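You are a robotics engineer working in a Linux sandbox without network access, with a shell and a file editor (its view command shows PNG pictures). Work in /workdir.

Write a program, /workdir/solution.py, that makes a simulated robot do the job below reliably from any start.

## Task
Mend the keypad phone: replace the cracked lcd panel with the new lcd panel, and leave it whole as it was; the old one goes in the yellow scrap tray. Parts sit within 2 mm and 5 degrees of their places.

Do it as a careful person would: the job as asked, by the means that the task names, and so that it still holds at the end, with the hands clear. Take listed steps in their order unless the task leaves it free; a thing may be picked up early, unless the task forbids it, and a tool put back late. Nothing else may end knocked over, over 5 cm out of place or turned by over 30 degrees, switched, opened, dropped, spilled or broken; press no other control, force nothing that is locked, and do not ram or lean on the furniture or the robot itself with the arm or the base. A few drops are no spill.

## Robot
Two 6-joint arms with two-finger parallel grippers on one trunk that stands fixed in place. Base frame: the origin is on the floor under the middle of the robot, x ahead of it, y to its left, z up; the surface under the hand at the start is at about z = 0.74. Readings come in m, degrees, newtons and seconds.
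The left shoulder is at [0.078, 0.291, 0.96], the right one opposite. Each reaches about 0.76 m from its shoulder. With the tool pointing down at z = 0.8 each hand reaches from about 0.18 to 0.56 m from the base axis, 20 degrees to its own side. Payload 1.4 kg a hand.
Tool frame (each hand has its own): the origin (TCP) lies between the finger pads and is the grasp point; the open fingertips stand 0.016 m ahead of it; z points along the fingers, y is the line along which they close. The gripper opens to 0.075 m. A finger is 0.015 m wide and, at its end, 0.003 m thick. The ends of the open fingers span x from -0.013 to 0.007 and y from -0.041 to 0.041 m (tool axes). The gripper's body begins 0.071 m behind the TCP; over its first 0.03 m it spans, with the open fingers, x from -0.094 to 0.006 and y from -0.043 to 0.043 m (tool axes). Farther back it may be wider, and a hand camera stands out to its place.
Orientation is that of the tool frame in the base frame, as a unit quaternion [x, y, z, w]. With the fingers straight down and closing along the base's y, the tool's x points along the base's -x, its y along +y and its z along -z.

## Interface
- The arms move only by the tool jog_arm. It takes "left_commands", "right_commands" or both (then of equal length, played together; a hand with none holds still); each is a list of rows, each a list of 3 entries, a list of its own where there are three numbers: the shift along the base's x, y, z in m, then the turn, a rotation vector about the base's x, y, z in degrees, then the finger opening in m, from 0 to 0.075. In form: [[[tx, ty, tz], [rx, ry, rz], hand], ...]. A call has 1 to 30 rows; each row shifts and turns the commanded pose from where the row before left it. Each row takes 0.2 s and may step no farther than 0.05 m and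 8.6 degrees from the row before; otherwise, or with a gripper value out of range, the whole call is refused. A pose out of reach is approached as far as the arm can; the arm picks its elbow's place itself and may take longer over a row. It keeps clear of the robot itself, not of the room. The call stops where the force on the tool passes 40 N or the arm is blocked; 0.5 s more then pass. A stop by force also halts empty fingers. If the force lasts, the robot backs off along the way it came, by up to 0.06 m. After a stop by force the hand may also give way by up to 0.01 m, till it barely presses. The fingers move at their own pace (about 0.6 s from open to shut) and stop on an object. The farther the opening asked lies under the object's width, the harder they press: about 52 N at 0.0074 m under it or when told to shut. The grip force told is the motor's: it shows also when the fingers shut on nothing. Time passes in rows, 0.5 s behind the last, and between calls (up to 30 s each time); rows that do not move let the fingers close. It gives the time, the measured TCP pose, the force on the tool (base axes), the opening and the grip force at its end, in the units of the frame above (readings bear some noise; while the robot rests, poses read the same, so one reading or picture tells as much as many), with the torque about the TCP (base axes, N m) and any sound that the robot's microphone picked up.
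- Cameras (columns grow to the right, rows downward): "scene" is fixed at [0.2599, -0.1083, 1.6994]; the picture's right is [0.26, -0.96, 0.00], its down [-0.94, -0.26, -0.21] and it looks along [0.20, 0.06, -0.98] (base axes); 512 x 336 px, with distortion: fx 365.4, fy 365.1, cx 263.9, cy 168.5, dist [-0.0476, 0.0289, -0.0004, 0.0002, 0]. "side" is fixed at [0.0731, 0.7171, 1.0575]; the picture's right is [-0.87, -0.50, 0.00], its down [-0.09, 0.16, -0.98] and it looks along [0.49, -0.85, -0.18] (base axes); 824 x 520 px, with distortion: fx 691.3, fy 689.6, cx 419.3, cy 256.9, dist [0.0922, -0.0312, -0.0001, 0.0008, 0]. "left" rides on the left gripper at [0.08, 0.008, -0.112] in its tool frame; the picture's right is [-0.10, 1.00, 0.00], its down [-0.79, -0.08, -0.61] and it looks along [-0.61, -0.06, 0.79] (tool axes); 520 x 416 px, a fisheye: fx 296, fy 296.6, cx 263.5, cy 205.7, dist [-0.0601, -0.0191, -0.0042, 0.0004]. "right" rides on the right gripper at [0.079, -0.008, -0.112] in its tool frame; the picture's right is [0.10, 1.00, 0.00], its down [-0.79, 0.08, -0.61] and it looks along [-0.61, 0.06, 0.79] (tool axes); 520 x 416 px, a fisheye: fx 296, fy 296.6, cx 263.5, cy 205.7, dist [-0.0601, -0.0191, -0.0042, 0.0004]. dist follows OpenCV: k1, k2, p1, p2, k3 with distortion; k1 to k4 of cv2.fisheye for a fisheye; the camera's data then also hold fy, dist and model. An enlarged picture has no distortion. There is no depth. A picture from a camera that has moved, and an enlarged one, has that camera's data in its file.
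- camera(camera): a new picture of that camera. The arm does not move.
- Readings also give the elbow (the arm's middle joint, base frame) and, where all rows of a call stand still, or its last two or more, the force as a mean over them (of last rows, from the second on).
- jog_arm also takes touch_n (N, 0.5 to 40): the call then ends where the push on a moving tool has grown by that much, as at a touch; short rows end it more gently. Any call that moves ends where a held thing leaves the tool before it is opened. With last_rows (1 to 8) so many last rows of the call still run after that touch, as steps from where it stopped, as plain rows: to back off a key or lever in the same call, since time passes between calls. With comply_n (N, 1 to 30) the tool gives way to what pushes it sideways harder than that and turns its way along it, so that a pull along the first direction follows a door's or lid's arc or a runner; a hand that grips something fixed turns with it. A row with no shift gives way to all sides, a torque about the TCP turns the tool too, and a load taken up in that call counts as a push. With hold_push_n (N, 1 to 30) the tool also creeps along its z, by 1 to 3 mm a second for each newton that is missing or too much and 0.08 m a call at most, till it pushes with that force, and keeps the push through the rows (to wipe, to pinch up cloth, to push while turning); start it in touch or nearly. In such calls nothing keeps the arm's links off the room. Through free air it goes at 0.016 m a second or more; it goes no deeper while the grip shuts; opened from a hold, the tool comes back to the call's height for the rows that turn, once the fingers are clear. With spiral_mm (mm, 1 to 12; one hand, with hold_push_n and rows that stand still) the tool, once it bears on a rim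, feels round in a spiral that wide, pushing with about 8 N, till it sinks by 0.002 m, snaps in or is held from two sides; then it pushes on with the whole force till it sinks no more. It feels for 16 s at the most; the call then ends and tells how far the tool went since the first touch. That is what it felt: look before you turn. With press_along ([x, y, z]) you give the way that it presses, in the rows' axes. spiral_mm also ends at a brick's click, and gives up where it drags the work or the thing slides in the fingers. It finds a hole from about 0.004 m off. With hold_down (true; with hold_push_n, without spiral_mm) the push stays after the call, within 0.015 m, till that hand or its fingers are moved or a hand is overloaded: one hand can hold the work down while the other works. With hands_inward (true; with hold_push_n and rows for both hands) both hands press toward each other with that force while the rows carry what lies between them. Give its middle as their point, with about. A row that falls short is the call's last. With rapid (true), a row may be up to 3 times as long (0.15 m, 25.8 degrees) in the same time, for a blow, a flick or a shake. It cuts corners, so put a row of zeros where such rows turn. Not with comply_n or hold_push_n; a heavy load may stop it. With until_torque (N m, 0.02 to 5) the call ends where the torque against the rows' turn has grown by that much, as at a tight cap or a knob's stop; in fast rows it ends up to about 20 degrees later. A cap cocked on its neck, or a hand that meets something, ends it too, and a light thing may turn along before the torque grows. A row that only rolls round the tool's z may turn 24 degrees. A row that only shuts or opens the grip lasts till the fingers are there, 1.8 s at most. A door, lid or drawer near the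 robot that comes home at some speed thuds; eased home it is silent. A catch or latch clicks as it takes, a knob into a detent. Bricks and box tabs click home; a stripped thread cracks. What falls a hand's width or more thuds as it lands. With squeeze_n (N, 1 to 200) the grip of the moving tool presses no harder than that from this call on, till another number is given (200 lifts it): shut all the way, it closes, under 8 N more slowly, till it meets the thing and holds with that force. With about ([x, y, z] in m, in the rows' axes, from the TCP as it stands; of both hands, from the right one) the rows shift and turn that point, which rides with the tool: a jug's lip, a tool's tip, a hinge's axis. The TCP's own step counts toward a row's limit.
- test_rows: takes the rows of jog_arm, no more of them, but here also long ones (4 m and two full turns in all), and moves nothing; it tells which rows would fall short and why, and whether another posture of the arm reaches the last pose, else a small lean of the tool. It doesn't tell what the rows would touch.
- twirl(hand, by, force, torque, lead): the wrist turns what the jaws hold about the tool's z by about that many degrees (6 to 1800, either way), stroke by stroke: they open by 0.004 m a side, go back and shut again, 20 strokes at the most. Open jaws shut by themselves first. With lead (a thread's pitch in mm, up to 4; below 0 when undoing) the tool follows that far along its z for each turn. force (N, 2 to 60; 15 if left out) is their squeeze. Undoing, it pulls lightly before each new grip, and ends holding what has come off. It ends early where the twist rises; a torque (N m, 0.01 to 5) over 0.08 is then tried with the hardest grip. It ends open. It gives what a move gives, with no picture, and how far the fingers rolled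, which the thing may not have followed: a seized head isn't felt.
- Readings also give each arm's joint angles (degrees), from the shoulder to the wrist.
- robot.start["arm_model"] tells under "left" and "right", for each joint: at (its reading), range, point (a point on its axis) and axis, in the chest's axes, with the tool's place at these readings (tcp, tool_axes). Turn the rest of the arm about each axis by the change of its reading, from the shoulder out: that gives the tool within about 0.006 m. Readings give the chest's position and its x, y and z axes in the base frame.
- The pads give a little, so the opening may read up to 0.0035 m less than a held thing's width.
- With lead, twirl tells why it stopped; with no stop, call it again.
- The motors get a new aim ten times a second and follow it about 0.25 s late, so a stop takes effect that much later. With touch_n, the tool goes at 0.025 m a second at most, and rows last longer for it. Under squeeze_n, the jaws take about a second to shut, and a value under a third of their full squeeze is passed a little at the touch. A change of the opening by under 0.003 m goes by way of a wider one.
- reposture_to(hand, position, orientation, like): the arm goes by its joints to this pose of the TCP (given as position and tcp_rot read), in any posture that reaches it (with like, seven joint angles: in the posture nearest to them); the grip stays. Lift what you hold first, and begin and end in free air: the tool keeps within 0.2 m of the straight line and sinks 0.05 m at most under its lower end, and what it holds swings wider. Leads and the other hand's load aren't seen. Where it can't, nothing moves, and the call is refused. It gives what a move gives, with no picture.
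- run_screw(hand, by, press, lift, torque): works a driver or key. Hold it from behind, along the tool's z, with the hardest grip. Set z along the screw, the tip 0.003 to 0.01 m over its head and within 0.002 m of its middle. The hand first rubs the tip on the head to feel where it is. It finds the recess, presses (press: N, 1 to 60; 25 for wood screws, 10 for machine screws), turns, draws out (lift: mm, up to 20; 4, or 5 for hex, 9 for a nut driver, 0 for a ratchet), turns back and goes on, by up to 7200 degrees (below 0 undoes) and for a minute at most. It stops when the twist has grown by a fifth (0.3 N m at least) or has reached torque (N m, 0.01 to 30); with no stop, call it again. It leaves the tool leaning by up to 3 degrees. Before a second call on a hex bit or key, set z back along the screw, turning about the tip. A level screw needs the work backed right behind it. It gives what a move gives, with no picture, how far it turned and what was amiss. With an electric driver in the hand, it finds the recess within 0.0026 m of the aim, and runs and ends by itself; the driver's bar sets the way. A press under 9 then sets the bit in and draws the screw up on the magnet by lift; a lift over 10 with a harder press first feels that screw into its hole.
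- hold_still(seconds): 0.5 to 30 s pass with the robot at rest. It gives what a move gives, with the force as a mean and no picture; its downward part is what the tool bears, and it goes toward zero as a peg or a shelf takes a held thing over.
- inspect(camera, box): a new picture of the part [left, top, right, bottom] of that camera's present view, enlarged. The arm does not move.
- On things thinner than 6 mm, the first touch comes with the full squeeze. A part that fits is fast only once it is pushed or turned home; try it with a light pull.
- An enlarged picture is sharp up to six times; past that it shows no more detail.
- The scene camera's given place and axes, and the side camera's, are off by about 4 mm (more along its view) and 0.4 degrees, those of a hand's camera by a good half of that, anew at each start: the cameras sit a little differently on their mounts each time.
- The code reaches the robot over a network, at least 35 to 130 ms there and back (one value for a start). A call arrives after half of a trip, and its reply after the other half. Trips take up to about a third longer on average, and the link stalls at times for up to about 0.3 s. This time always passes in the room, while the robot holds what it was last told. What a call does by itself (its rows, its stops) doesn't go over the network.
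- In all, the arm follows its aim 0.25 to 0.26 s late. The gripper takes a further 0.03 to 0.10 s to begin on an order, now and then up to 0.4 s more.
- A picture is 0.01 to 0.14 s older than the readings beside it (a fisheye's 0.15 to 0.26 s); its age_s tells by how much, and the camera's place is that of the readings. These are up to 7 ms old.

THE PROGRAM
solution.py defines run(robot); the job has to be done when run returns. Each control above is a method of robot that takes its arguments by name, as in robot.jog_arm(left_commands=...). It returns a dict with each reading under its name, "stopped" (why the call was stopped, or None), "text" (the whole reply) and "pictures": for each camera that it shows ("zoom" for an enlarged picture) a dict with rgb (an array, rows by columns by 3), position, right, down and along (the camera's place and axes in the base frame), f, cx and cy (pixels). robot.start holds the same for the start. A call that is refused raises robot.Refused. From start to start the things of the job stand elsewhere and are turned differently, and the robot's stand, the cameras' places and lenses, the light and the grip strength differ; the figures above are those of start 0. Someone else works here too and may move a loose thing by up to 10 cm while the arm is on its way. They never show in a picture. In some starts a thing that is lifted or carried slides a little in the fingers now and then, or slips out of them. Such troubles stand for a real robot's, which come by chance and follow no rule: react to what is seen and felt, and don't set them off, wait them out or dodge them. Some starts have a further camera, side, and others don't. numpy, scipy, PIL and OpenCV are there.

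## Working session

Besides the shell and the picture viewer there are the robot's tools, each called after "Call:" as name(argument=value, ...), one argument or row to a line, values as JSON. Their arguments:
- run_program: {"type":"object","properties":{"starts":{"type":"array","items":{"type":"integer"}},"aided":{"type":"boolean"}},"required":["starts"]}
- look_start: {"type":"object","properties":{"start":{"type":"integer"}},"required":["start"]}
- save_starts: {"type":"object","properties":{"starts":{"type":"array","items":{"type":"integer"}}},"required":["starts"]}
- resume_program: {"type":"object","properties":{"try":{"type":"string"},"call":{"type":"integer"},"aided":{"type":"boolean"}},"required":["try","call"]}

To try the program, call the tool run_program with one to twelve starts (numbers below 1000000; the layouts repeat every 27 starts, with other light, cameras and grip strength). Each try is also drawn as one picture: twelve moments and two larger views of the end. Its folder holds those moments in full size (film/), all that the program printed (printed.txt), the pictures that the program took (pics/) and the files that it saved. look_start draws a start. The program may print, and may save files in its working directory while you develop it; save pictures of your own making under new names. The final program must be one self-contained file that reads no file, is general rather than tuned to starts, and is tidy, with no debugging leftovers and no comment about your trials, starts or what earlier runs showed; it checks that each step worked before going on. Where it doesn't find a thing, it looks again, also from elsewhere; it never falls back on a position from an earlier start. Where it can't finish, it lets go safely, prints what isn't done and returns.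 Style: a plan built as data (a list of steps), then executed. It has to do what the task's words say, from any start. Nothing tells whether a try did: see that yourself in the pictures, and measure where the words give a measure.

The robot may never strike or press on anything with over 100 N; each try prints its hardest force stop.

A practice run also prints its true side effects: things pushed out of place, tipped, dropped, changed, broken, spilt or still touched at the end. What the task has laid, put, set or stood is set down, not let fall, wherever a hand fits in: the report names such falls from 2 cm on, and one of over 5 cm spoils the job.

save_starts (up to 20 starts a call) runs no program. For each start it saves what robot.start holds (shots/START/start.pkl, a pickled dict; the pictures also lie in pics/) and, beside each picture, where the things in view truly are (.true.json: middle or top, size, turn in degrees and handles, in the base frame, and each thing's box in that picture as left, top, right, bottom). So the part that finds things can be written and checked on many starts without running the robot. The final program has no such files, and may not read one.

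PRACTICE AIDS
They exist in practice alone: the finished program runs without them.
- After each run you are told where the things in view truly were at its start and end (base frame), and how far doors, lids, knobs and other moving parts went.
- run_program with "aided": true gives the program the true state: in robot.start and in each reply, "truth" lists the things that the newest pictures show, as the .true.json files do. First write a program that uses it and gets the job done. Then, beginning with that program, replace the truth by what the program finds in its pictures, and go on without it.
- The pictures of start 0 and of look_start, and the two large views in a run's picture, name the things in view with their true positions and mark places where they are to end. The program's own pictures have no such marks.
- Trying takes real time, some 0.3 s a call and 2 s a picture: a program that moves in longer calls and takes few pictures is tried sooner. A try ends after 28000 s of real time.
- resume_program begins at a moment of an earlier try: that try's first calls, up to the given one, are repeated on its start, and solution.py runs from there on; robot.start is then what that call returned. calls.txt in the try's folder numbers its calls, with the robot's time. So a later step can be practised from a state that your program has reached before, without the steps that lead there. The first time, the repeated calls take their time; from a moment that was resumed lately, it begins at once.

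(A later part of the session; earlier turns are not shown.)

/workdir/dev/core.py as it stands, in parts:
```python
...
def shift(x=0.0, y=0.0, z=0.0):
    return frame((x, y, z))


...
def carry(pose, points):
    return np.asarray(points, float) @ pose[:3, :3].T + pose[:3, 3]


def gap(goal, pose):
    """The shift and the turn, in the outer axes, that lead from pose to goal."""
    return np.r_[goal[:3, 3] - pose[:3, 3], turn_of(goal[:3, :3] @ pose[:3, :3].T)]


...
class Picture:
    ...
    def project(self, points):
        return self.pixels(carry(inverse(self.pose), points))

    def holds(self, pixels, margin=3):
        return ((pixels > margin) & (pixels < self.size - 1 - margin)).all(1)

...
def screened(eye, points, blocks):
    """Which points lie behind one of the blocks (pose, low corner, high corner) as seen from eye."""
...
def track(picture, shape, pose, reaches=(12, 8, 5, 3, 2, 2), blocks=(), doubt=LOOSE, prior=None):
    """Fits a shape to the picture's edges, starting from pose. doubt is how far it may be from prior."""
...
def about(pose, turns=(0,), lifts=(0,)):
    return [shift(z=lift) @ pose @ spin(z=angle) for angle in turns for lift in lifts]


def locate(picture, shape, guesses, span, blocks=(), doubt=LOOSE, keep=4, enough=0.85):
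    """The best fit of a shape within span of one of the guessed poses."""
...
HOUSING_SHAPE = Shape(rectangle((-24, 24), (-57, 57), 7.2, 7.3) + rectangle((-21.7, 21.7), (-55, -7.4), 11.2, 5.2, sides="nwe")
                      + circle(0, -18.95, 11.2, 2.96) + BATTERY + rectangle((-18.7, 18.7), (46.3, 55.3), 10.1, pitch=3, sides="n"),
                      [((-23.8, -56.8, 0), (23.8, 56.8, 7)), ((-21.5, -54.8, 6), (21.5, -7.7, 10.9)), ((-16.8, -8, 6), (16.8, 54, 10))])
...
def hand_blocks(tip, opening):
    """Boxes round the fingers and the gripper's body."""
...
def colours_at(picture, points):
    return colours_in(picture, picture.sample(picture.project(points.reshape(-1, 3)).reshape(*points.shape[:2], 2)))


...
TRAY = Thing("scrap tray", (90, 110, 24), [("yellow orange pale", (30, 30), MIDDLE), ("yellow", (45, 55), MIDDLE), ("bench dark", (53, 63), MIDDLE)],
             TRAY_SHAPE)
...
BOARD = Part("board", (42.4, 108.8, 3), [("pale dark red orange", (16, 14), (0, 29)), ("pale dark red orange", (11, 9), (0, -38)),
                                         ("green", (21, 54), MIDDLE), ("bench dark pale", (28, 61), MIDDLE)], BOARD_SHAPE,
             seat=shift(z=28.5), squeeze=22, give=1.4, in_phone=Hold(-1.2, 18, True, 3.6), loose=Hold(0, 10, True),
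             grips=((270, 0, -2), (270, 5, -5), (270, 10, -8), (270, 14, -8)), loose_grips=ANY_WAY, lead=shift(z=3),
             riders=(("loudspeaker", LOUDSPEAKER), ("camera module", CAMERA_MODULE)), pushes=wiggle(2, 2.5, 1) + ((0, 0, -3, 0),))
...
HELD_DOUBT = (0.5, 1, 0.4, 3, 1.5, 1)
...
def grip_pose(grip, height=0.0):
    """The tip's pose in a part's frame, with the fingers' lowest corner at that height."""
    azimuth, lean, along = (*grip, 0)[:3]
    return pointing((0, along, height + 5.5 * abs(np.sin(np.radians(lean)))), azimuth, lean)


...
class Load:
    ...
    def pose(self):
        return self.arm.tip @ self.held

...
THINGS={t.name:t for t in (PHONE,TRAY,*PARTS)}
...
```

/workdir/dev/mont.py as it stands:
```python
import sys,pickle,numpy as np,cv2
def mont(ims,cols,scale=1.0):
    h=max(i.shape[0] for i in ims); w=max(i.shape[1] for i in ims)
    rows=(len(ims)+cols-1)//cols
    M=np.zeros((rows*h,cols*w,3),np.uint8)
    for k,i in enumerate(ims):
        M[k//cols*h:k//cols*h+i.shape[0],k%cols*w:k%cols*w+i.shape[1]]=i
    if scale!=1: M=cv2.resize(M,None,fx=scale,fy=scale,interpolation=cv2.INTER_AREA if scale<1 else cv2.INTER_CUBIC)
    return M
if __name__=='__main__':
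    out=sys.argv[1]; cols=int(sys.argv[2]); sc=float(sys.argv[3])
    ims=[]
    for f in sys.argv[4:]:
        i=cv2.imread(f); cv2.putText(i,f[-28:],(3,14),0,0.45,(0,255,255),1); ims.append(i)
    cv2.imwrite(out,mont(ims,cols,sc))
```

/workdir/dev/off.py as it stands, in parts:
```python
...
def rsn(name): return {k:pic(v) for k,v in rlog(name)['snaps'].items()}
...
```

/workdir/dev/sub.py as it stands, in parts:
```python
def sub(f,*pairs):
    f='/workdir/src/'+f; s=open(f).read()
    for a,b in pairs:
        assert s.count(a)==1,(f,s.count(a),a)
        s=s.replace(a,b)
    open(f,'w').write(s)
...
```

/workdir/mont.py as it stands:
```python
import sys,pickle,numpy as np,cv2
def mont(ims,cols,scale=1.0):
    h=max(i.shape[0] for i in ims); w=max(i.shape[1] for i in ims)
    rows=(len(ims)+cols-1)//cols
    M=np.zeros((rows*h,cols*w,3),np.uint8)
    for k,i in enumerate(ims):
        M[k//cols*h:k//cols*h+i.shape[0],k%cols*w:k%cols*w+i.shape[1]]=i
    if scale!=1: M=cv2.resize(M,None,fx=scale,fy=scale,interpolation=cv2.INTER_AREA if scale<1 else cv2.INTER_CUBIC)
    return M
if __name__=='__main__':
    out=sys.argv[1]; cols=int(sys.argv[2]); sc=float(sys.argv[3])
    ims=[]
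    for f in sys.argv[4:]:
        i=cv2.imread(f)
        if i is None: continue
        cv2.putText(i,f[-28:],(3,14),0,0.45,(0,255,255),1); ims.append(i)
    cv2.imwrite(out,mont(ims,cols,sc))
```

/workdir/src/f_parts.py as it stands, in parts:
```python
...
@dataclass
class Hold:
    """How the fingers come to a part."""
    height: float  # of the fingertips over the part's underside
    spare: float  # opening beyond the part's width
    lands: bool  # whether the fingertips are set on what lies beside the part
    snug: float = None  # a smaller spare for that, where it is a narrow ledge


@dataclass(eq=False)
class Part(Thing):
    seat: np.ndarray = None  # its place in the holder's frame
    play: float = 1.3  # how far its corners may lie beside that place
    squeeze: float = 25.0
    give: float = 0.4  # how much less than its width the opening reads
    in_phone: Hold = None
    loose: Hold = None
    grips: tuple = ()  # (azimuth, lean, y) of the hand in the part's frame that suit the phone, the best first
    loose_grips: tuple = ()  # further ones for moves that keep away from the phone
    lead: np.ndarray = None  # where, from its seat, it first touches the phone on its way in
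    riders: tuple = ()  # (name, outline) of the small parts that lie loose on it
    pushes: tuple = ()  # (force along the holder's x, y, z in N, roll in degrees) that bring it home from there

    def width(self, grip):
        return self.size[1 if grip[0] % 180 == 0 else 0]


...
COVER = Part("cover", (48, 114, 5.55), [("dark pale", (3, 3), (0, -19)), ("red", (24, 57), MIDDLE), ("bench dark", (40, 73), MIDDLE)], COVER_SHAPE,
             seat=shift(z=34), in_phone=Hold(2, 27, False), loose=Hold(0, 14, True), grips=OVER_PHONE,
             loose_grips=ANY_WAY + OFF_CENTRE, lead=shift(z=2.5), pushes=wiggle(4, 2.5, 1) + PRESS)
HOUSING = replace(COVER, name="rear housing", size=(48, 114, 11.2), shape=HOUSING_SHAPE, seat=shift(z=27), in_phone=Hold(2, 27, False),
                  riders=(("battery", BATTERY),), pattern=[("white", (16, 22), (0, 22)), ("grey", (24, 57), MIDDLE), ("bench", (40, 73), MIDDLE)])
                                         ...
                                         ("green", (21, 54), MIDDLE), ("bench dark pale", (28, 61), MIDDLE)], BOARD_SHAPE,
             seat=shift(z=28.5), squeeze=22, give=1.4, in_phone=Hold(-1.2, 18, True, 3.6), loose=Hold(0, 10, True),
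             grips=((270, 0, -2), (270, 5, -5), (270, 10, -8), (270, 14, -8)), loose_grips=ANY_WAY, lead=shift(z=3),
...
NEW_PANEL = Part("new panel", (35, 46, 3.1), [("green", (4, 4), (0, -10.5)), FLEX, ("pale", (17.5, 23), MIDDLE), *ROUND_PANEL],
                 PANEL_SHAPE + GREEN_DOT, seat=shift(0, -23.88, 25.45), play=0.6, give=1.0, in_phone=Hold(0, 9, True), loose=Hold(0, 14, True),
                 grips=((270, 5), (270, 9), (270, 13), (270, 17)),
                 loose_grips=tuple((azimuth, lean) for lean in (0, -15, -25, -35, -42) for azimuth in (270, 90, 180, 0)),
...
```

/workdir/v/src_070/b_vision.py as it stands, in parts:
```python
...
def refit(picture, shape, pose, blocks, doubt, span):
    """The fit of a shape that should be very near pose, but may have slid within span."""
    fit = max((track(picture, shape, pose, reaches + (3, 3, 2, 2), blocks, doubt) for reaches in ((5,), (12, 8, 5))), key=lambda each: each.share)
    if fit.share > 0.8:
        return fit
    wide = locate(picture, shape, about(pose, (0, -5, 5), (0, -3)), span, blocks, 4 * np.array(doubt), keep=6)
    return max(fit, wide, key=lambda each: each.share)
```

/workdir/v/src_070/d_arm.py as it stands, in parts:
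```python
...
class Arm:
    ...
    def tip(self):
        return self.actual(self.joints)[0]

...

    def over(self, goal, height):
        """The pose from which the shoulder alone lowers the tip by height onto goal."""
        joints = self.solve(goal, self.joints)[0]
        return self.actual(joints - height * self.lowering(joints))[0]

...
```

```bash
cd /workdir/dev; cat off.py | head -60; cat > t71.py <<'X'
from off import *
import glob,os
runs=sorted(os.path.basename(d) for d in glob.glob('../runs/068*')+glob.glob('../runs/070*')+glob.glob('../runs/063*'))
def shares(p,part,pose,bl):
    pts=carry(pose,np.array([(x,y,part.size[2]*(part is not BOARD)+1*(part is BOARD)) for x in np.linspace(-.45,.45,12)*part.size[0] for y in np.linspace(-.45,.45,24)*part.size[1]]))
    ok=~screened(p.pose[:3,3],pts,bl)&p.holds(p.project(pts))
    c=colours_at(p,pts[None])
    return {k:round(float(v[0][ok].mean()),2) for k,v in c.items()}
import collections
R=collections.defaultdict(list)
for r in runs:
    S=rsn(r)
    for k,p in S.items():
        if not hasattr(p,'part') or not k.endswith(('see','load')): continue
        part=THINGS[p.part]
        if part is TRAY: continue
        bl=hand_blocks(p.tip,p.width)
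        ph=k[:3]+'phone' in S or '%03dphone'%(int(k[:3])-1) in S
        if k.endswith('see'):
            s=shares(p,part,p.fit,bl); R[p.part,ph].append((r,k,s))
        if k.endswith('load') or ph:
            doubt=HELD_DOUBT if k.endswith('load') else (3,3,1,2,1,3)
            fit=max((track(p,part.shape,p.guess,re+(3,3,2,2),bl,doubt) for re in ((5,),(12,8,5))),key=lambda e:e.share)
            if fit.share<=0.8:
                wide=locate(p,part.shape,about(p.guess,(0,-5,5),(0,-3)),12,bl,4*np.array(doubt),keep=6)
                if wide.share>fit.share: print(r,k,p.part,'%.2f %.2f'%(fit.share,wide.share),np.round(gap(fit.pose,p.guess),1),np.round(gap(wide.pose,p.guess),1))
import pickle; pickle.dump(dict(R),open('/tmp/R.pkl','wb'))
for key,L in R.items():
    print(key,len(L))
    for c in ('red','green','pale','grey','dark','bench','orange'):
        v=np.array([s[c] for _,_,s in L]); print('   ',c,np.nanpercentile(v,[0,1,5,50,95,99,100]).round(2),L[int(np.nanargmin(v))][:2],L[int(np.nanargmax(v))][:2])
X
time python3 t71.py 2>&1 | cut -c1-200
```

```text
import sys,pickle,json,glob
sys.path.insert(0,'/workdir/dev'); sys.path.insert(0,'/workdir')
from core import *
from mont import mont
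def start(s): return pickle.load(open(f'/workdir/shots/{s}/start.pkl','rb'))
def things(s):
    th={}
    for f in glob.glob(f'/workdir/shots/{s}/pics/*.true.json'):
        for t in json.load(open(f))['things']: th[t['name']]=t
    return th
def log(run):
    g=sorted(glob.glob(f'/workdir/runs/{run}*/log.pkl')); return pickle.load(open(g[0],'rb'))
def pic(d):
    p=Picture.__new__(Picture); p.__dict__.update(d); p.rgb=p.rgb.astype(np.float32); return p
def snaps(run): return {k:pic(v) for k,v in log(run)['snaps'].items()}
def ortho(p,M,z,xr,yr,res=0.1,gain=1,tick=5,label=''):
    "view of the plane z of the frame M; columns along +y, rows along +x"
    X,Y=np.meshgrid(np.arange(xr[0],xr[1],res),np.arange(yr[0],yr[1],res),indexing='ij')
    u=p.project(carry(M,np.c_[X.ravel(),Y.ravel(),np.full(X.size,z)])).reshape(*X.shape,2).astype(np.float32)
    im=cv2.remap(p.rgb[...,::-1].astype(np.uint8),u[...,0],u[...,1],cv2.INTER_CUBIC)
    if gain!=1: im=(255*(im/255.)**(1/gain)).astype(np.uint8)
    im=np.ascontiguousarray(im); st=max(1,tick//5)
    for y in range(int(np.ceil(yr[0])),int(yr[1])):
        if y%st: continue
        c=int(round((y-yr[0])/res)); cv2.line(im,(c,0),(c,12 if y%tick==0 else 5),(0,255,255),1)
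        if y%tick==0: cv2.putText(im,str(y),(c-8,24),0,.38,(0,255,255),1)
    for x in range(int(np.ceil(xr[0])),int(xr[1])):
        if x%st: continue
        c=int(round((x-xr[0])/res)); cv2.line(im,(0,c),(12 if x%tick==0 else 5,c),(0,255,255),1)
        if x%tick==0: cv2.putText(im,str(x),(14,c+4),0,.38,(0,255,255),1)
    if label: cv2.putText(im,label,(40,im.shape[0]-8),0,.5,(255,0,255),1)
    return im
def draw(p,P,col=(0,255,0),sc=2,im=None,gain=1):
    if im is None:
        im=cv2.resize(p.rgb[...,::-1].astype(np.uint8),None,fx=sc,fy=sc,interpolation=cv2.INTER_CUBIC)
        if gain!=1: im=(255*(im/255.)**(1/gain)).astype(np.uint8)
    for u in p.project(P):
        if np.abs(u).max()<5000: cv2.circle(im,tuple(np.round(((u+.5)*sc-.5)*16).astype(int)),18,col,-1,cv2.LINE_AA,4)
    return im
def out(ims,cols,sc=1,name='m'): cv2.imwrite(f'/workdir/v/{name}.jpg',mont(ims,cols,sc),[1,92])
F0=shift(530,92,740)
from scipy.optimize import least_squares
def shapefit(S,Ms,model,s0,free,rngs=(8,5,3,2,2),blocks=lambda k:(),refine=(),own=lambda s:()):
    "S: name->Picture, Ms: name->pose of the model. Fits shape parameters (and poses named in refine)."
    s=dict(s0); Ms=dict(Ms); groups=sorted(set(refine.values())) if refine else []
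    for rng in rngs:
        obs={}
        for k,M in Ms.items():
            p=S[k]; o=model(s).at(M); eye=p.pose[:3,3]; sight=eye-o.points
            facing=(sight*o.outward).sum(1)/np.linalg.norm(sight,axis=1); u=p.project(o.points)
            bl=list(blocks(k))+[(M,a,b) for a,b in own(s)]+(hand_blocks(p.tip,getattr(p,'width',75)) if hasattr(p,'tip') else [])
            ok=(facing<o.slack)&p.holds(u,6)&~screened(eye,o.points,bl)
            t=p.project(o.points+0.05*o.along)-u; n=t[:,::-1]*(1,-1)/(np.linalg.norm(t,axis=1)[:,None]+1e-9)
            off,st=find_edges(p,u,n,rng); ok&=st>2.5
            obs[k]=((u+n*off[:,None])[ok],n[ok],ok)
        def res(x):
            t=dict(s); t.update(zip(free,x)); P=model(t).points; r=[]
            for k,M in Ms.items():
                e,n,ok=obs[k]
                if k in refine: i=groups.index(refine[k]); M=M@nudged(x[len(free)+6*i:len(free)+6*i+6])
068_start64 075load board 0.78 0.79 [ 0.00  0.10 -0.20  0.10 -0.10  0.10] [ 0.00  0.10 -0.20  0.10 -0.10  0.10]
068_start64 125load cracked panel 0.72 0.73 [ 0.10  0.00  0.10 -0.40 -0.70 -0.20] [ 0.10  0.00  0.10 -0.50 -0.70 -0.20]
068_start64 223load board 0.71 0.72 [ 0.10  0.40  0.00  0.40  0.30 -0.60] [ 0.10  0.50 -0.00  0.40  0.40 -0.60]
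068_start65 031load cover 0.74 0.75 [-0.10  0.10 -0.20  0.10 -0.00  0.00] [-0.10  0.10 -0.20  0.10 -0.00  0.00]
068_start66 211load board 0.71 0.72 [-0.00  0.00  0.10 -0.20 -0.10 -0.00] [-0.00  0.00  0.10 -0.20 -0.10 -0.00]
068_start66 222load board 0.66 0.67 [ 0.10  0.20  1.10  0.50 -0.30  0.10] [-0.10 -0.40  2.50 -0.80 -0.00 -0.40]
068_start66 225load board 0.67 0.74 [ 0.20  0.40 -1.00  0.90 -0.30  0.30] [ 0.20  0.50 -1.30  1.10 -0.20  0.40]
068_start66 238load board 0.71 0.73 [-0.10 -0.00  0.20  0.30 -0.20 -0.00] [-0.10 -0.00  0.20  0.20 -0.10 -0.10]
068_start67 080load board 0.79 0.80 [-0.00  0.00 -0.10  0.00  0.10 -0.00] [ 0.00  0.50 -0.60  0.10  0.10  0.10]
068_start67 247load board 0.72 0.72 [-0.10  0.30 -0.00  0.50 -0.30 -0.50] [-0.10  0.30 -0.10  0.60 -0.30 -0.50]
068_start67 249load board 0.77 0.79 [ 0.10 -0.30  0.70 -0.50 -0.30  0.10] [ 0.10 -0.40  0.80 -0.50 -0.40  0.00]
068_start67 257load board 0.74 0.75 [-0.10  0.70  0.20 -0.30  0.10 -0.20] [-0.10  0.70  0.10 -0.30  0.10 -0.20]
068_start68 251load board 0.73 0.78 [ 0.10  0.30  0.10  0.60  0.40 -0.60] [ 0.10  0.40 -0.00  0.70  0.40 -0.60]
068_start68 272load board 0.80 0.81 [-0.00  0.10  0.60  0.50  0.20  0.00] [-0.00  0.10  0.70  0.40  0.20  0.00]
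068_start69 130load cracked panel 0.66 0.79 [-0.10  0.00  0.00 -0.10 -0.40  0.10] [ 0.00 -0.00 -0.00 -0.30 -0.40  0.00]
068_start69 273load cover 0.79 0.88 [ 0.00  0.10  0.50  0.90  0.30 -0.10] [-0.00 -0.00  0.10 -0.00  0.40  0.00]
068_start70 080load board 0.75 0.82 [-0.00  0.40  0.00  0.10  0.90 -0.20] [-0.00  0.30  0.50 -0.30  0.40 -0.00]
068_start70 082load board 0.78 0.78 [ 0.00  0.10 -0.50  0.50  1.00 -0.10] [ 0.00  0.10 -0.60  0.60  1.10 -0.10]
068_start70 283load rear housing 0.78 0.79 [ 0.10  0.90  0.60  0.20 -0.20 -0.60] [ 0.10  0.90  0.60  0.10 -0.20 -0.60]
068_start71 079load board 0.77 0.78 [ 0.10  0.20  0.20 -0.00 -0.60  0.20] [ 0.00  0.40 -0.20  0.30 -0.30  0.10]
068_start71 081load board 0.78 0.79 [-0.00  0.00 -0.00  0.00 -0.00  0.00] [-0.00  0.00 -0.10  0.00 -0.00  0.00]
068_start71 236load board 0.66 0.73 [ 0.10  0.50  0.10  1.00  0.20 -0.20] [ 0.00  0.80 -0.50  1.20  0.10 -0.20]
068_start71 238load board 0.68 0.70 [-0.00 -0.50  0.90 -0.50  0.20 -0.10] [-0.10 -0.50  1.10 -0.70  0.10 -0.20]
068_start72 089load board 0.66 0.71 [-0.00  0.40 -0.30  0.30  0.60  0.30] [-0.00  0.40 -0.40  0.40  0.60  0.30]
068_start72 354load board 0.74 0.75 [-0.10 -0.10  0.20 -0.20  0.30  0.10] [-0.10 -0.10  0.20 -0.20  0.40  0.10]
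068_start73 093load board 0.79 0.80 [ 0.00  0.10 -0.10  0.10  0.10  0.00] [ 0.00  0.10 -0.20  0.10  0.10  0.00]
068_start73 228load board 0.78 0.79 [ 0.00  0.10  1.20 -0.40  0.10  0.00] [ 0.00  0.00  1.30 -0.40  0.10  0.00]
068_start73 245load rear housing 0.75 0.76 [0.10 0.60 0.60 0.00 0.40 0.10] [0.10 0.60 0.60 0.00 0.30 0.00]
068_start73 247load rear housing 0.77 0.77 [ 0.00 -0.00 -0.00  0.00 -0.10 -0.00] [ 0.00 -0.00 -0.00  0.00 -0.10 -0.00]
068_start74 150load cracked panel 0.77 0.82 [ 0.10  0.00 -0.00 -0.10  0.40  0.10] [ 0.10  0.00 -0.00 -0.10  0.40  0.10]
068_start74 292load board 0.73 0.80 [ 0.10  0.50 -0.20  0.70  0.20 -0.10] [ 0.10  0.70 -0.40  0.60  0.30 -0.10]
068_start74 307load board 0.71 0.75 [ 0.00 -0.00  1.00  0.50  0.10 -0.00] [ 0.10 -0.70  2.30 -0.40 -0.70  0.10]
068_start74 310load board 0.73 0.79 [-0.10  0.40 -0.90  0.70  0.60 -0.10] [-0.00  0.20 -0.40  0.30  0.40 -0.00]
068_start75 093load board 0.79 0.82 [ 0.00  0.20  0.30  0.10 -1.50 -0.10] [ 0.00  0.20  0.40  0.10 -1.60 -0.10]
068_start75 096load board 0.75 0.75 [-0.00  0.00  0.10  0.20  0.00  0.00] [-0.00  0.00  0.10  0.20 -0.00  0.00]
068_start75 297load rear housing 0.80 0.80 [ 0.10  0.60  0.30  0.20  0.70 -0.00] [ 0.10  0.60  0.30  0.20  0.70 -0.00]
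070_start77 198load board 0.76 0.81 [ 0.00  0.00  1.00 -0.30 -0.10  0.10] [ 0.10  0.30  0.80 -0.40  0.10  0.10]
070_start78 017see cover 0.79 0.86 [ 0.30  0.20 -0.40  0.80  0.80  0.00] [ 0.00 -0.10  1.00  0.90  4.70  0.10]
070_start78 021see cover 0.78 0.82 [-0.10 -0.00 -1.80 -0.40 -1.30 -0.20] [ 0.10  0.00 -2.00 -0.30 -4.20 -0.20]
070_start78 038see cover 0.72 0.82 [-0.00  0.20 -0.80  0.50  0.30 -0.00] [ 0.10  0.20 -1.70 -0.10 -5.90 -0.10]
070_start78 049see cover 0.77 0.78 [ 0.10 -0.00  0.10 -0.10  0.10  0.00] [ 0.10 -0.00  0.10 -0.10  0.10  0.00]
070_start78 115load board 0.72 0.73 [-0.00  0.20  0.20  0.10  0.40  0.30] [-0.00  0.20  0.30  0.00  0.40  0.30]
070_start78 323load board 0.79 0.80 [ 0.30 -0.00  1.30 -0.40  0.00  0.40] [ 0.30 -0.10  1.40 -0.50  0.10  0.40]
070_start79 098load board 0.76 0.77 [ 0.10  0.10 -0.30  0.20  0.10  0.10] [ 0.10  0.10 -0.30  0.30  0.10  0.10]
070_start80 106load board 0.72 0.73 [-0.00 -0.00  0.10 -0.10  0.20 -0.00] [-0.00 -0.00  0.10 -0.10  0.20 -0.00]
070_start80 239load board 0.68 0.72 [ 0.00  0.40  0.10  0.60  0.10 -0.30] [ 0.00  0.40  0.00  0.70  0.10 -0.30]
070_start80 241load board 0.62 0.68 [ 0.00  0.00  0.00 -0.00  0.10  0.10] [-0.00  0.10 -0.10  0.10  0.00  0.00]
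070_start80 257load board 0.77 0.81 [ 0.10 -0.00  0.90  0.30  0.20 -0.20] [ 0.20 -0.20  1.80 -0.50  0.20 -0.00]
070_start80 260load board 0.68 0.73 [-0.10  0.10 -0.60  0.50  0.10 -0.10] [-0.10  0.10 -0.70  0.70  0.10 -0.20]
070_start80 274load board 0.77 0.77 [ 0.00  0.10  0.00  0.10 -0.20 -0.10] [ 0.00  0.10  0.00  0.10 -0.20 -0.10]
070_start81 084load rear housing 0.76 0.76 [ 0.10  0.10  0.20 -0.10 -0.10  0.30] [ 0.10  0.10  0.20 -0.10 -0.10  0.30]
070_start81 109load board 0.70 0.75 [ 0.00  0.20 -0.40  0.20 -0.00  0.10] [ 0.00  0.20 -0.50  0.30 -0.10  0.20]
070_start81 214load board 0.69 0.69 [ 0.00  0.90  0.10  0.70  0.90 -0.50] [ 0.00  0.90  0.10  0.70  0.90 -0.50]
070_start81 216load board 0.64 0.66 [-0.10 -0.30  0.80 -0.50 -0.40 -0.40] [-0.10 -0.40  0.90 -0.60 -0.30 -0.40]
070_start81 242load board 0.70 0.72 [ 0.10  0.00  0.50 -0.00  0.30  0.40] [ 0.10 -0.00  0.50 -0.10  0.30  0.40]
070_start81 261load rear housing 0.79 0.80 [0.10 0.50 0.30 0.00 0.30 0.40] [0.10 0.50 0.30 0.00 0.30 0.40]
070_start82 218load board 0.74 0.76 [ 0.10  0.70 -0.20  1.10  0.80 -0.10] [ 0.10  0.70 -0.20  1.10  0.80 -0.10]
070_start82 220load board 0.74 0.74 [-0.00 -0.10  0.10 -0.10 -0.10  0.00] [-0.00 -0.10  0.20 -0.10 -0.10  0.00]
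070_start82 236load board 0.76 0.78 [-0.00 -0.00  0.90  0.30  0.00  0.10] [-0.00 -0.10  1.00  0.20  0.10  0.10]
070_start83 078load board 0.79 0.80 [ 0.10  0.30  0.20  0.10 -0.60 -0.00] [ 0.10  0.30  0.20  0.10 -0.70 -0.00]
070_start83 231load board 0.80 0.80 [ 0.00 -0.40  0.00  0.40  0.30  0.10] [ 0.00 -0.40  0.00  0.40  0.30  0.10]
070_start83 233load board 0.76 0.78 [ 0.00 -0.20  0.50 -0.30 -0.00  0.10] [ 0.00 -0.20  0.50 -0.30 -0.00  0.10]
070_start83 242load board 0.79 0.79 [ 0.00  0.50  0.70 -0.20  0.10 -0.20] [ 0.00  0.50  0.80 -0.20  0.10 -0.20]
070_start84 080load board 0.69 0.78 [-0.00  0.30 -0.70  0.40  0.80 -0.10] [-0.00  0.40 -0.90  0.50  0.80 -0.00]
070_start84 222load board 0.66 0.67 [-0.00  0.20 -0.10  0.30  0.30  0.00] [-0.00  0.20 -0.10  0.30  0.30  0.00]
070_start84 233load board 0.68 0.70 [ 0.00  0.10  0.80 -0.00 -0.10  0.20] [ 0.00  0.00  0.90 -0.10  0.00  0.20]
070_start85 168see rear housing 0.40 0.52 [ 1.30  1.50  1.00 -4.40  1.60 -2.10] [-1.60  4.60  2.90  2.20  1.50  3.60]
070_start85 239see rear housing 0.21 0.43 [-0.10 -0.30  4.40  1.70 -2.00  0.20] [ 15.80  14.00 -17.50   6.90  -6.50   2.20]
070_start86 085load board 0.68 0.72 [ 0.20  0.30 -0.60  0.10 -0.30  0.20] [ 0.20  0.40 -0.80  0.20 -0.40  0.20]
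070_start86 214load board 0.61 0.62 [-0.00  0.40 -0.00  0.10  0.30 -0.10] [ 0.00  0.40 -0.10  0.20  0.20 -0.10]
070_start86 226load board 0.67 0.69 [ 0.10 -0.20  1.10  0.00 -1.00 -0.10] [ 0.10 -0.20  1.30 -0.10 -1.00 -0.20]
070_start86 265see rear housing 0.78 0.78 [-0.40 -0.10  0.30  0.00  0.30 -0.00] [-0.50 -0.10  0.30  0.00  0.30 -0.00]
070_start87 095load board 0.73 0.77 [-0.00  0.30 -0.80  0.60  0.80 -0.00] [-0.00  0.40 -0.90  0.70  0.80 -0.00]
070_start87 276load board 0.66 0.68 [ 0.00 -0.60  1.80 -1.40 -0.50 -0.10] [ 0.00 -0.80  2.30 -1.80 -0.60 -0.10]
070_start87 296load board 0.74 0.78 [ 0.00  0.50 -1.30 -0.30  0.30  0.10] [-0.00  0.80 -2.10  0.30  0.10 -0.00]
070_start87 415see cover 0.40 0.70 [ 0.30 -1.50 -1.50  6.40  1.80 -0.10] [ 0.10 -0.20 -5.70  0.90  0.80  0.40]
('rear housing', True) 108
    red [0.00 0.00 0.00 0.00 0.00 0.00 0.00] ('063_start52', '257see') ('063_start52', '257see')
    green [0.00 0.00 0.00 0.00 0.00 0.30 0.36] ('063_start52', '257see') ('070_start85', '168see')
    pale [0.24 0.26 0.37 0.58 0.72 0.74 0.76] ('070_start85', '165see') ('070_start78', '069see')
    grey [0.58 0.59 0.78 0.96 0.98 0.99 0.99] ('070_start85', '165see') ('070_start77', '229see')
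    dark [0.57 0.61 0.70 0.80 0.94 0.95 0.95] ('068_start70', '043see') ('068_start74', '058see')
    bench [0.00 0.00 0.00 0.00 0.00 0.04 0.13] ('063_start52', '257see') ('070_start85', '165see')
    orange [0.00 0.00 0.00 0.00 0.00 0.00 0.01] ('063_start52', '257see') ('068_start75', '054see')
('cover', False) 117
    red [0.00 0.88 0.91 0.96 0.97 0.98 0.99] ('070_start87', '335see') ('070_start78', '354see')
    green [0.00 0.00 0.00 0.00 0.00 0.00 0.00] ('063_start52', '266see') ('063_start52', '266see')
    pale [0.00 0.00 0.00 0.01 0.03 0.03 0.03] ('063_start52', '266see') ('068_start65', '043see')
    grey [0.00 0.01 0.03 0.04 0.04 0.04 0.04] ('070_start87', '335see') ('063_start52', '271see')
    dark [0.09 0.10 0.14 0.41 0.52 0.62 0.80] ('070_start81', '309see') ('070_start87', '335see')
    bench [0.00 0.00 0.00 0.00 0.00 0.00 0.72] ('063_start52', '266see') ('070_start87', '335see')
    orange [0.00 0.00 0.00 0.00 0.07 0.11 0.12] ('063_start52', '266see') ('070_start77', '240see')
('cover', True) 103
    red [0.00 0.02 0.87 0.96 0.97 0.97 0.98] ('070_start87', '415see') ('070_start78', '017see')
    green [0.00 0.00 0.00 0.00 0.00 0.00 0.00] ('063_start52', '301see') ('063_start52', '301see')
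    pale [0.00 0.00 0.00 0.00 0.04 0.78 0.81] ('063_start52', '301see') ('070_start87', '415see')
    grey [0.02 0.03 0.03 0.04 0.04 0.74 0.76] ('070_start78', '017see') ('070_start87', '415see')
    dark [0.04 0.05 0.10 0.50 0.66 0.80 0.83] ('068_start72', '019see') ('070_start77', '020see')
    bench [0.00 0.00 0.00 0.00 0.00 0.00 0.00] ('063_start52', '301see') ('063_start52', '301see')
    orange [0.00 0.00 0.00 0.00 0.02 0.06 0.06] ('063_start52', '301see') ('068_start74', '032see')
('rear housing', False) 115
    red [0.00 0.00 0.00 0.00 0.00 0.00 0.00] ('068_start64', '059see') ('068_start64', '059see')
    green [0.00 0.00 0.00 0.00 0.01 0.01 0.29] ('068_start64', '059see') ('070_start85', '130see')
    pale [0.40 0.43 0.54 0.69 0.75 0.77 0.77] ('070_start85', '215see') ('070_start78', '329see')
    grey [0.57 0.60 0.74 0.91 0.97 0.98 0.98] ('070_start85', '130see') ('070_start83', '286see')
    dark [0.42 0.44 0.49 0.70 0.81 0.91 0.91] ('068_start65', '269see') ('070_start85', '102see')
    bench [0.00 0.00 0.00 0.01 0.01 0.06 0.09] ('068_start65', '068see') ('070_start85', '083see')
    orange [0.00 0.00 0.00 0.00 0.00 0.00 0.00] ('068_start64', '059see') ('068_start64', '059see')
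('board', True) 104
    red [0.00 0.00 0.00 0.00 0.00 0.00 0.00] ('068_start64', '061see') ('068_start64', '061see')
    green [0.43 0.43 0.45 0.48 0.50 0.51 0.51] ('068_start65', '075see') ('070_start79', '259see')
    pale [0.08 0.08 0.09 0.20 0.43 0.47 0.48] ('068_start67', '074see') ('068_start70', '067see')
    grey [0.40 0.46 0.50 0.53 0.56 0.58 0.58] ('070_start76', '063see') ('068_start64', '061see')
    dark [0.69 0.70 0.74 0.91 0.94 0.94 0.94] ('070_start76', '063see') ('068_start66', '066see')
    bench [0.00 0.00 0.00 0.00 0.00 0.00 0.00] ('068_start64', '061see') ('068_start64', '061see')
    orange [0.00 0.00 0.00 0.00 0.00 0.00 0.00] ('068_start64', '061see') ('068_start64', '061see')
('board', False) 105
    red [0.00 0.00 0.00 0.00 0.00 0.00 0.00] ('068_start64', '081see') ('068_start64', '081see')
    green [0.45 0.46 0.47 0.49 0.52 0.52 0.52] ('068_start72', '347see') ('068_start66', '195see')
    pale [0.18 0.21 0.27 0.36 0.44 0.48 0.49] ('070_start79', '234see') ('068_start70', '088see')
    grey [0.30 0.37 0.42 0.49 0.52 0.55 0.57] ('070_start76', '175see') ('068_start65', '228see')
    dark [0.61 0.62 0.66 0.83 0.89 0.90 0.90] ('070_start78', '124see') ('068_start66', '205see')
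    bench [0.00 0.00 0.00 0.00 0.00 0.00 0.00] ('068_start64', '081see') ('068_start64', '081see')
    orange [0.00 0.00 0.00 0.00 0.00 0.00 0.00] ('068_start64', '081see') ('068_start64', '081see')
('cracked panel', True) 78
    red [0.00 0.00 0.00 0.00 0.00 0.00 0.00] ('068_start64', '084see') ('068_start64', '084see')
    green [0.00 0.00 0.00 0.00 0.00 0.00 0.00] ('068_start64', '084see') ('068_start64', '084see')
    pale [0.44 0.52 0.61 0.66 0.80 0.83 0.83] ('068_start74', '118see') ('068_start65', '097see')
    grey [0.36 0.39 0.43 0.64 0.70 0.71 0.72] ('068_start70', '091see') ('070_start84', '090see')
    dark [0.02 0.04 0.06 0.48 0.57 0.59 0.61] ('068_start70', '091see') ('068_start74', '118see')
    bench [0.00 0.00 0.00 0.00 0.00 0.00 0.00] ('068_start64', '084see') ('068_start64', '084see')
    orange [0.11 0.12 0.12 0.15 0.16 0.17 0.17] ('068_start72', '103see') ('068_start68', '095see')
('cracked panel', False) 62
    red [0.00 0.00 0.00 0.00 0.00 0.00 0.00] ('068_start64', '111see') ('068_start64', '111see')
    green [0.00 0.00 0.00 0.00 0.00 0.00 0.00] ('068_start64', '111see') ('068_start64', '111see')
    pale [0.12 0.12 0.28 0.64 0.70 0.72 0.72] ('068_start74', '140see') ('070_start84', '112see')
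    grey [0.20 0.21 0.37 0.64 0.67 0.68 0.68] ('070_start84', '118see') ('068_start73', '132see')
    dark [0.00 0.01 0.03 0.29 0.90 0.93 0.93] ('070_start84', '118see') ('068_start64', '117see')
    bench [0.00 0.00 0.00 0.00 0.00 0.00 0.00] ('068_start64', '111see') ('068_start64', '111see')
    orange [0.12 0.12 0.14 0.16 0.19 0.24 0.25] ('068_start67', '123see') ('068_start68', '122see')
('new panel', False) 167
    red [0.00 0.00 0.00 0.00 0.00 0.00 0.00] ('068_start64', '138see') ('068_start64', '138see')
    green [0.00 0.02 0.07 0.08 0.08 0.08 0.08] ('068_start75', '159see') ('068_start64', '138see')
    pale [0.00 0.28 0.68 0.78 0.81 0.84 0.85] ('068_start75', '159see') ('068_start73', '153see')
    grey [0.00 0.00 0.06 0.44 0.70 0.76 0.78] ('068_start67', '155see') ('070_start79', '172see')
    dark [0.00 0.00 0.00 0.06 0.41 0.59 0.61] ('068_start64', '138see') ('068_start74', '204see')
    bench [0.00 0.00 0.00 0.00 0.00 0.00 1.00] ('068_start64', '138see') ('068_start75', '159see')
    orange [0.00 0.07 0.11 0.13 0.15 0.16 0.16] ('068_start75', '159see') ('068_start68', '185see')
('new panel', True) 23
    red [0.00 0.00 0.00 0.00 0.00 0.00 0.00] ('068_start64', '211see') ('068_start64', '211see')
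    green [0.01 0.01 0.02 0.08 0.08 0.08 0.08] ('068_start70', '237see') ('068_start64', '211see')
    pale [0.78 0.78 0.78 0.81 0.87 0.88 0.88] ('068_start68', '239see') ('068_start70', '237see')
    grey [0.05 0.05 0.06 0.11 0.38 0.69 0.78] ('070_start78', '296see') ('068_start74', '278see')
    dark [0.00 0.00 0.00 0.00 0.00 0.05 0.07] ('068_start64', '211see') ('068_start74', '278see')
    bench [0.00 0.00 0.00 0.00 0.00 0.00 0.00] ('068_start64', '211see') ('068_start64', '211see')
    orange [0.10 0.10 0.10 0.11 0.13 0.13 0.13] ('068_start64', '211see') ('068_start68', '239see')
real	0m59.616s
user	1m10.085s
sys	0m2.170s
```

```bash
cd /workdir; cat > /tmp/e.py <<'X'
import sys; sys.path.insert(0,'dev')
from sub import *
sub('b_vision.py',("    return max(fit, wide, key=lambda each: each.share)\n","    return wide if wide.share > fit.share + 0.12 else fit\n"))
sub('d_arm.py',('''    def over(self, goal, height):''','''    def fall(self, tip):
        """How the tip moves, in its own axes, for each mm by which the shoulder lowers it."""
        x, y, z = tip[:3, 3] - self.shoulder
        return np.array([x * z / (x * x + y * y), y * z / (x * x + y * y), -1]) @ tip[:3, :3]

    def over(self, goal, height):'''))
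sub('f_parts.py',('''    play: float = 1.3''','''    tint: tuple = None  # colours, and the least share of its top that has them
    play: float = 1.3'''),
 ('''seat=shift(z=34), in_phone''','''seat=shift(z=34), tint=("red", 0.5), in_phone'''),
 ('''shape=HOUSING_SHAPE, seat=shift(z=27), in_phone=Hold(2, 27, False),''','''shape=HOUSING_SHAPE, seat=shift(z=27), tint=("grey pale dark", 0.7),'''),
 ('''seat=shift(z=28.5), squeeze''','''seat=shift(z=28.5), tint=("green", 0.2), squeeze'''),
 ('''seat=shift(0, -23.88, 25.45), play=0.6, give=1.0, in_phone=Hold(0, 9, True), loose=Hold(0, 14, True),
''','''seat=shift(0, -23.88, 25.45), tint=("orange red yellow", 0.03), play=0.6, give=1.0,
                 in_phone=Hold(0, 9, True), loose=Hold(0, 14, True),
'''),
 ('''class Hold:
    """How the fingers come to a part."""
    height: float  # of the fingertips over the part's underside
    spare: float  # opening beyond the part's width
    lands: bool  # whether the fingertips are set on what lies beside the part
    snug: float = None  # a smaller spare for that, where it is a narrow ledge
''','''class Hold:
    """How the fingers come to a part."""
    height: float  # of the fingertips over the part's underside
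    spare: float  # opening beyond the part's width
    hover: float = 0.0  # from how high the fingertips are set on what lies beside the part, if they are
    snug: float = None  # a smaller spare for that, where it is a narrow ledge
    aside: float = 0.0  # how far off the part's middle they close

    def pose(self, grip):
        return grip_pose(grip, self.height) @ shift(y=self.aside)
'''))
X
grep -n "Hold(\|\.loose\b\|in_phone\|self.hold(\|crowding(" src/*.py | cut -c1-190
```

```text
src/f_parts.py:30:    in_phone: Hold = None
src/f_parts.py:58:             seat=shift(z=34), in_phone=Hold(2, 27, False), loose=Hold(0, 14, True), grips=OVER_PHONE,
src/f_parts.py:60:HOUSING = replace(COVER, name="rear housing", size=(48, 114, 11.2), shape=HOUSING_SHAPE, seat=shift(z=27), in_phone=Hold(2, 27, False),
src/f_parts.py:64:             seat=shift(z=28.5), squeeze=22, give=1.4, in_phone=Hold(-1.2, 18, True, 3.6), loose=Hold(0, 10, True),
src/f_parts.py:70:                 PANEL_SHAPE + GREEN_DOT, seat=shift(0, -23.88, 25.45), play=0.6, give=1.0, in_phone=Hold(0, 9, True), loose=Hold(0, 14, True),
src/g_job.py:324:            return replace(part.loose, spare=7)
src/g_job.py:325:        return part.in_phone if self.at_phone(part) else part.loose
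src/g_job.py:327:    def crowding(self, part, pose, grip, heights, spare):
src/g_job.py:337:        hold = self.hold(part) if part in self.astray else part.in_phone if apart(pose, self.seat_of(part)) < 15 else part.loose
src/g_job.py:342:                margin -= 0 if hold is part.in_phone else min(0.8 * self.crowding(part, pose, grip, heights, hold.spare), 8)
src/g_job.py:412:        hold, width = self.hold(part), part.width(grip)
src/g_job.py:418:        hover = 2.4 if hold.snug else 5 if hold is part.in_phone else max(8, part.size[2] + 1)
src/g_job.py:419:        if hold is not part.in_phone and edges[:, 2].min() > BENCH_Z + 4:
src/g_job.py:568:            crowding = min(self.crowding(part, end, grip, heights, 7) for grip in part.loose_grips[:4])
src/g_job.py:635:            crowding, later = (self.crowding(part, pose, grip, self.heights(part), hold.spare) for hold in (self.hold(part), part.loose))
```

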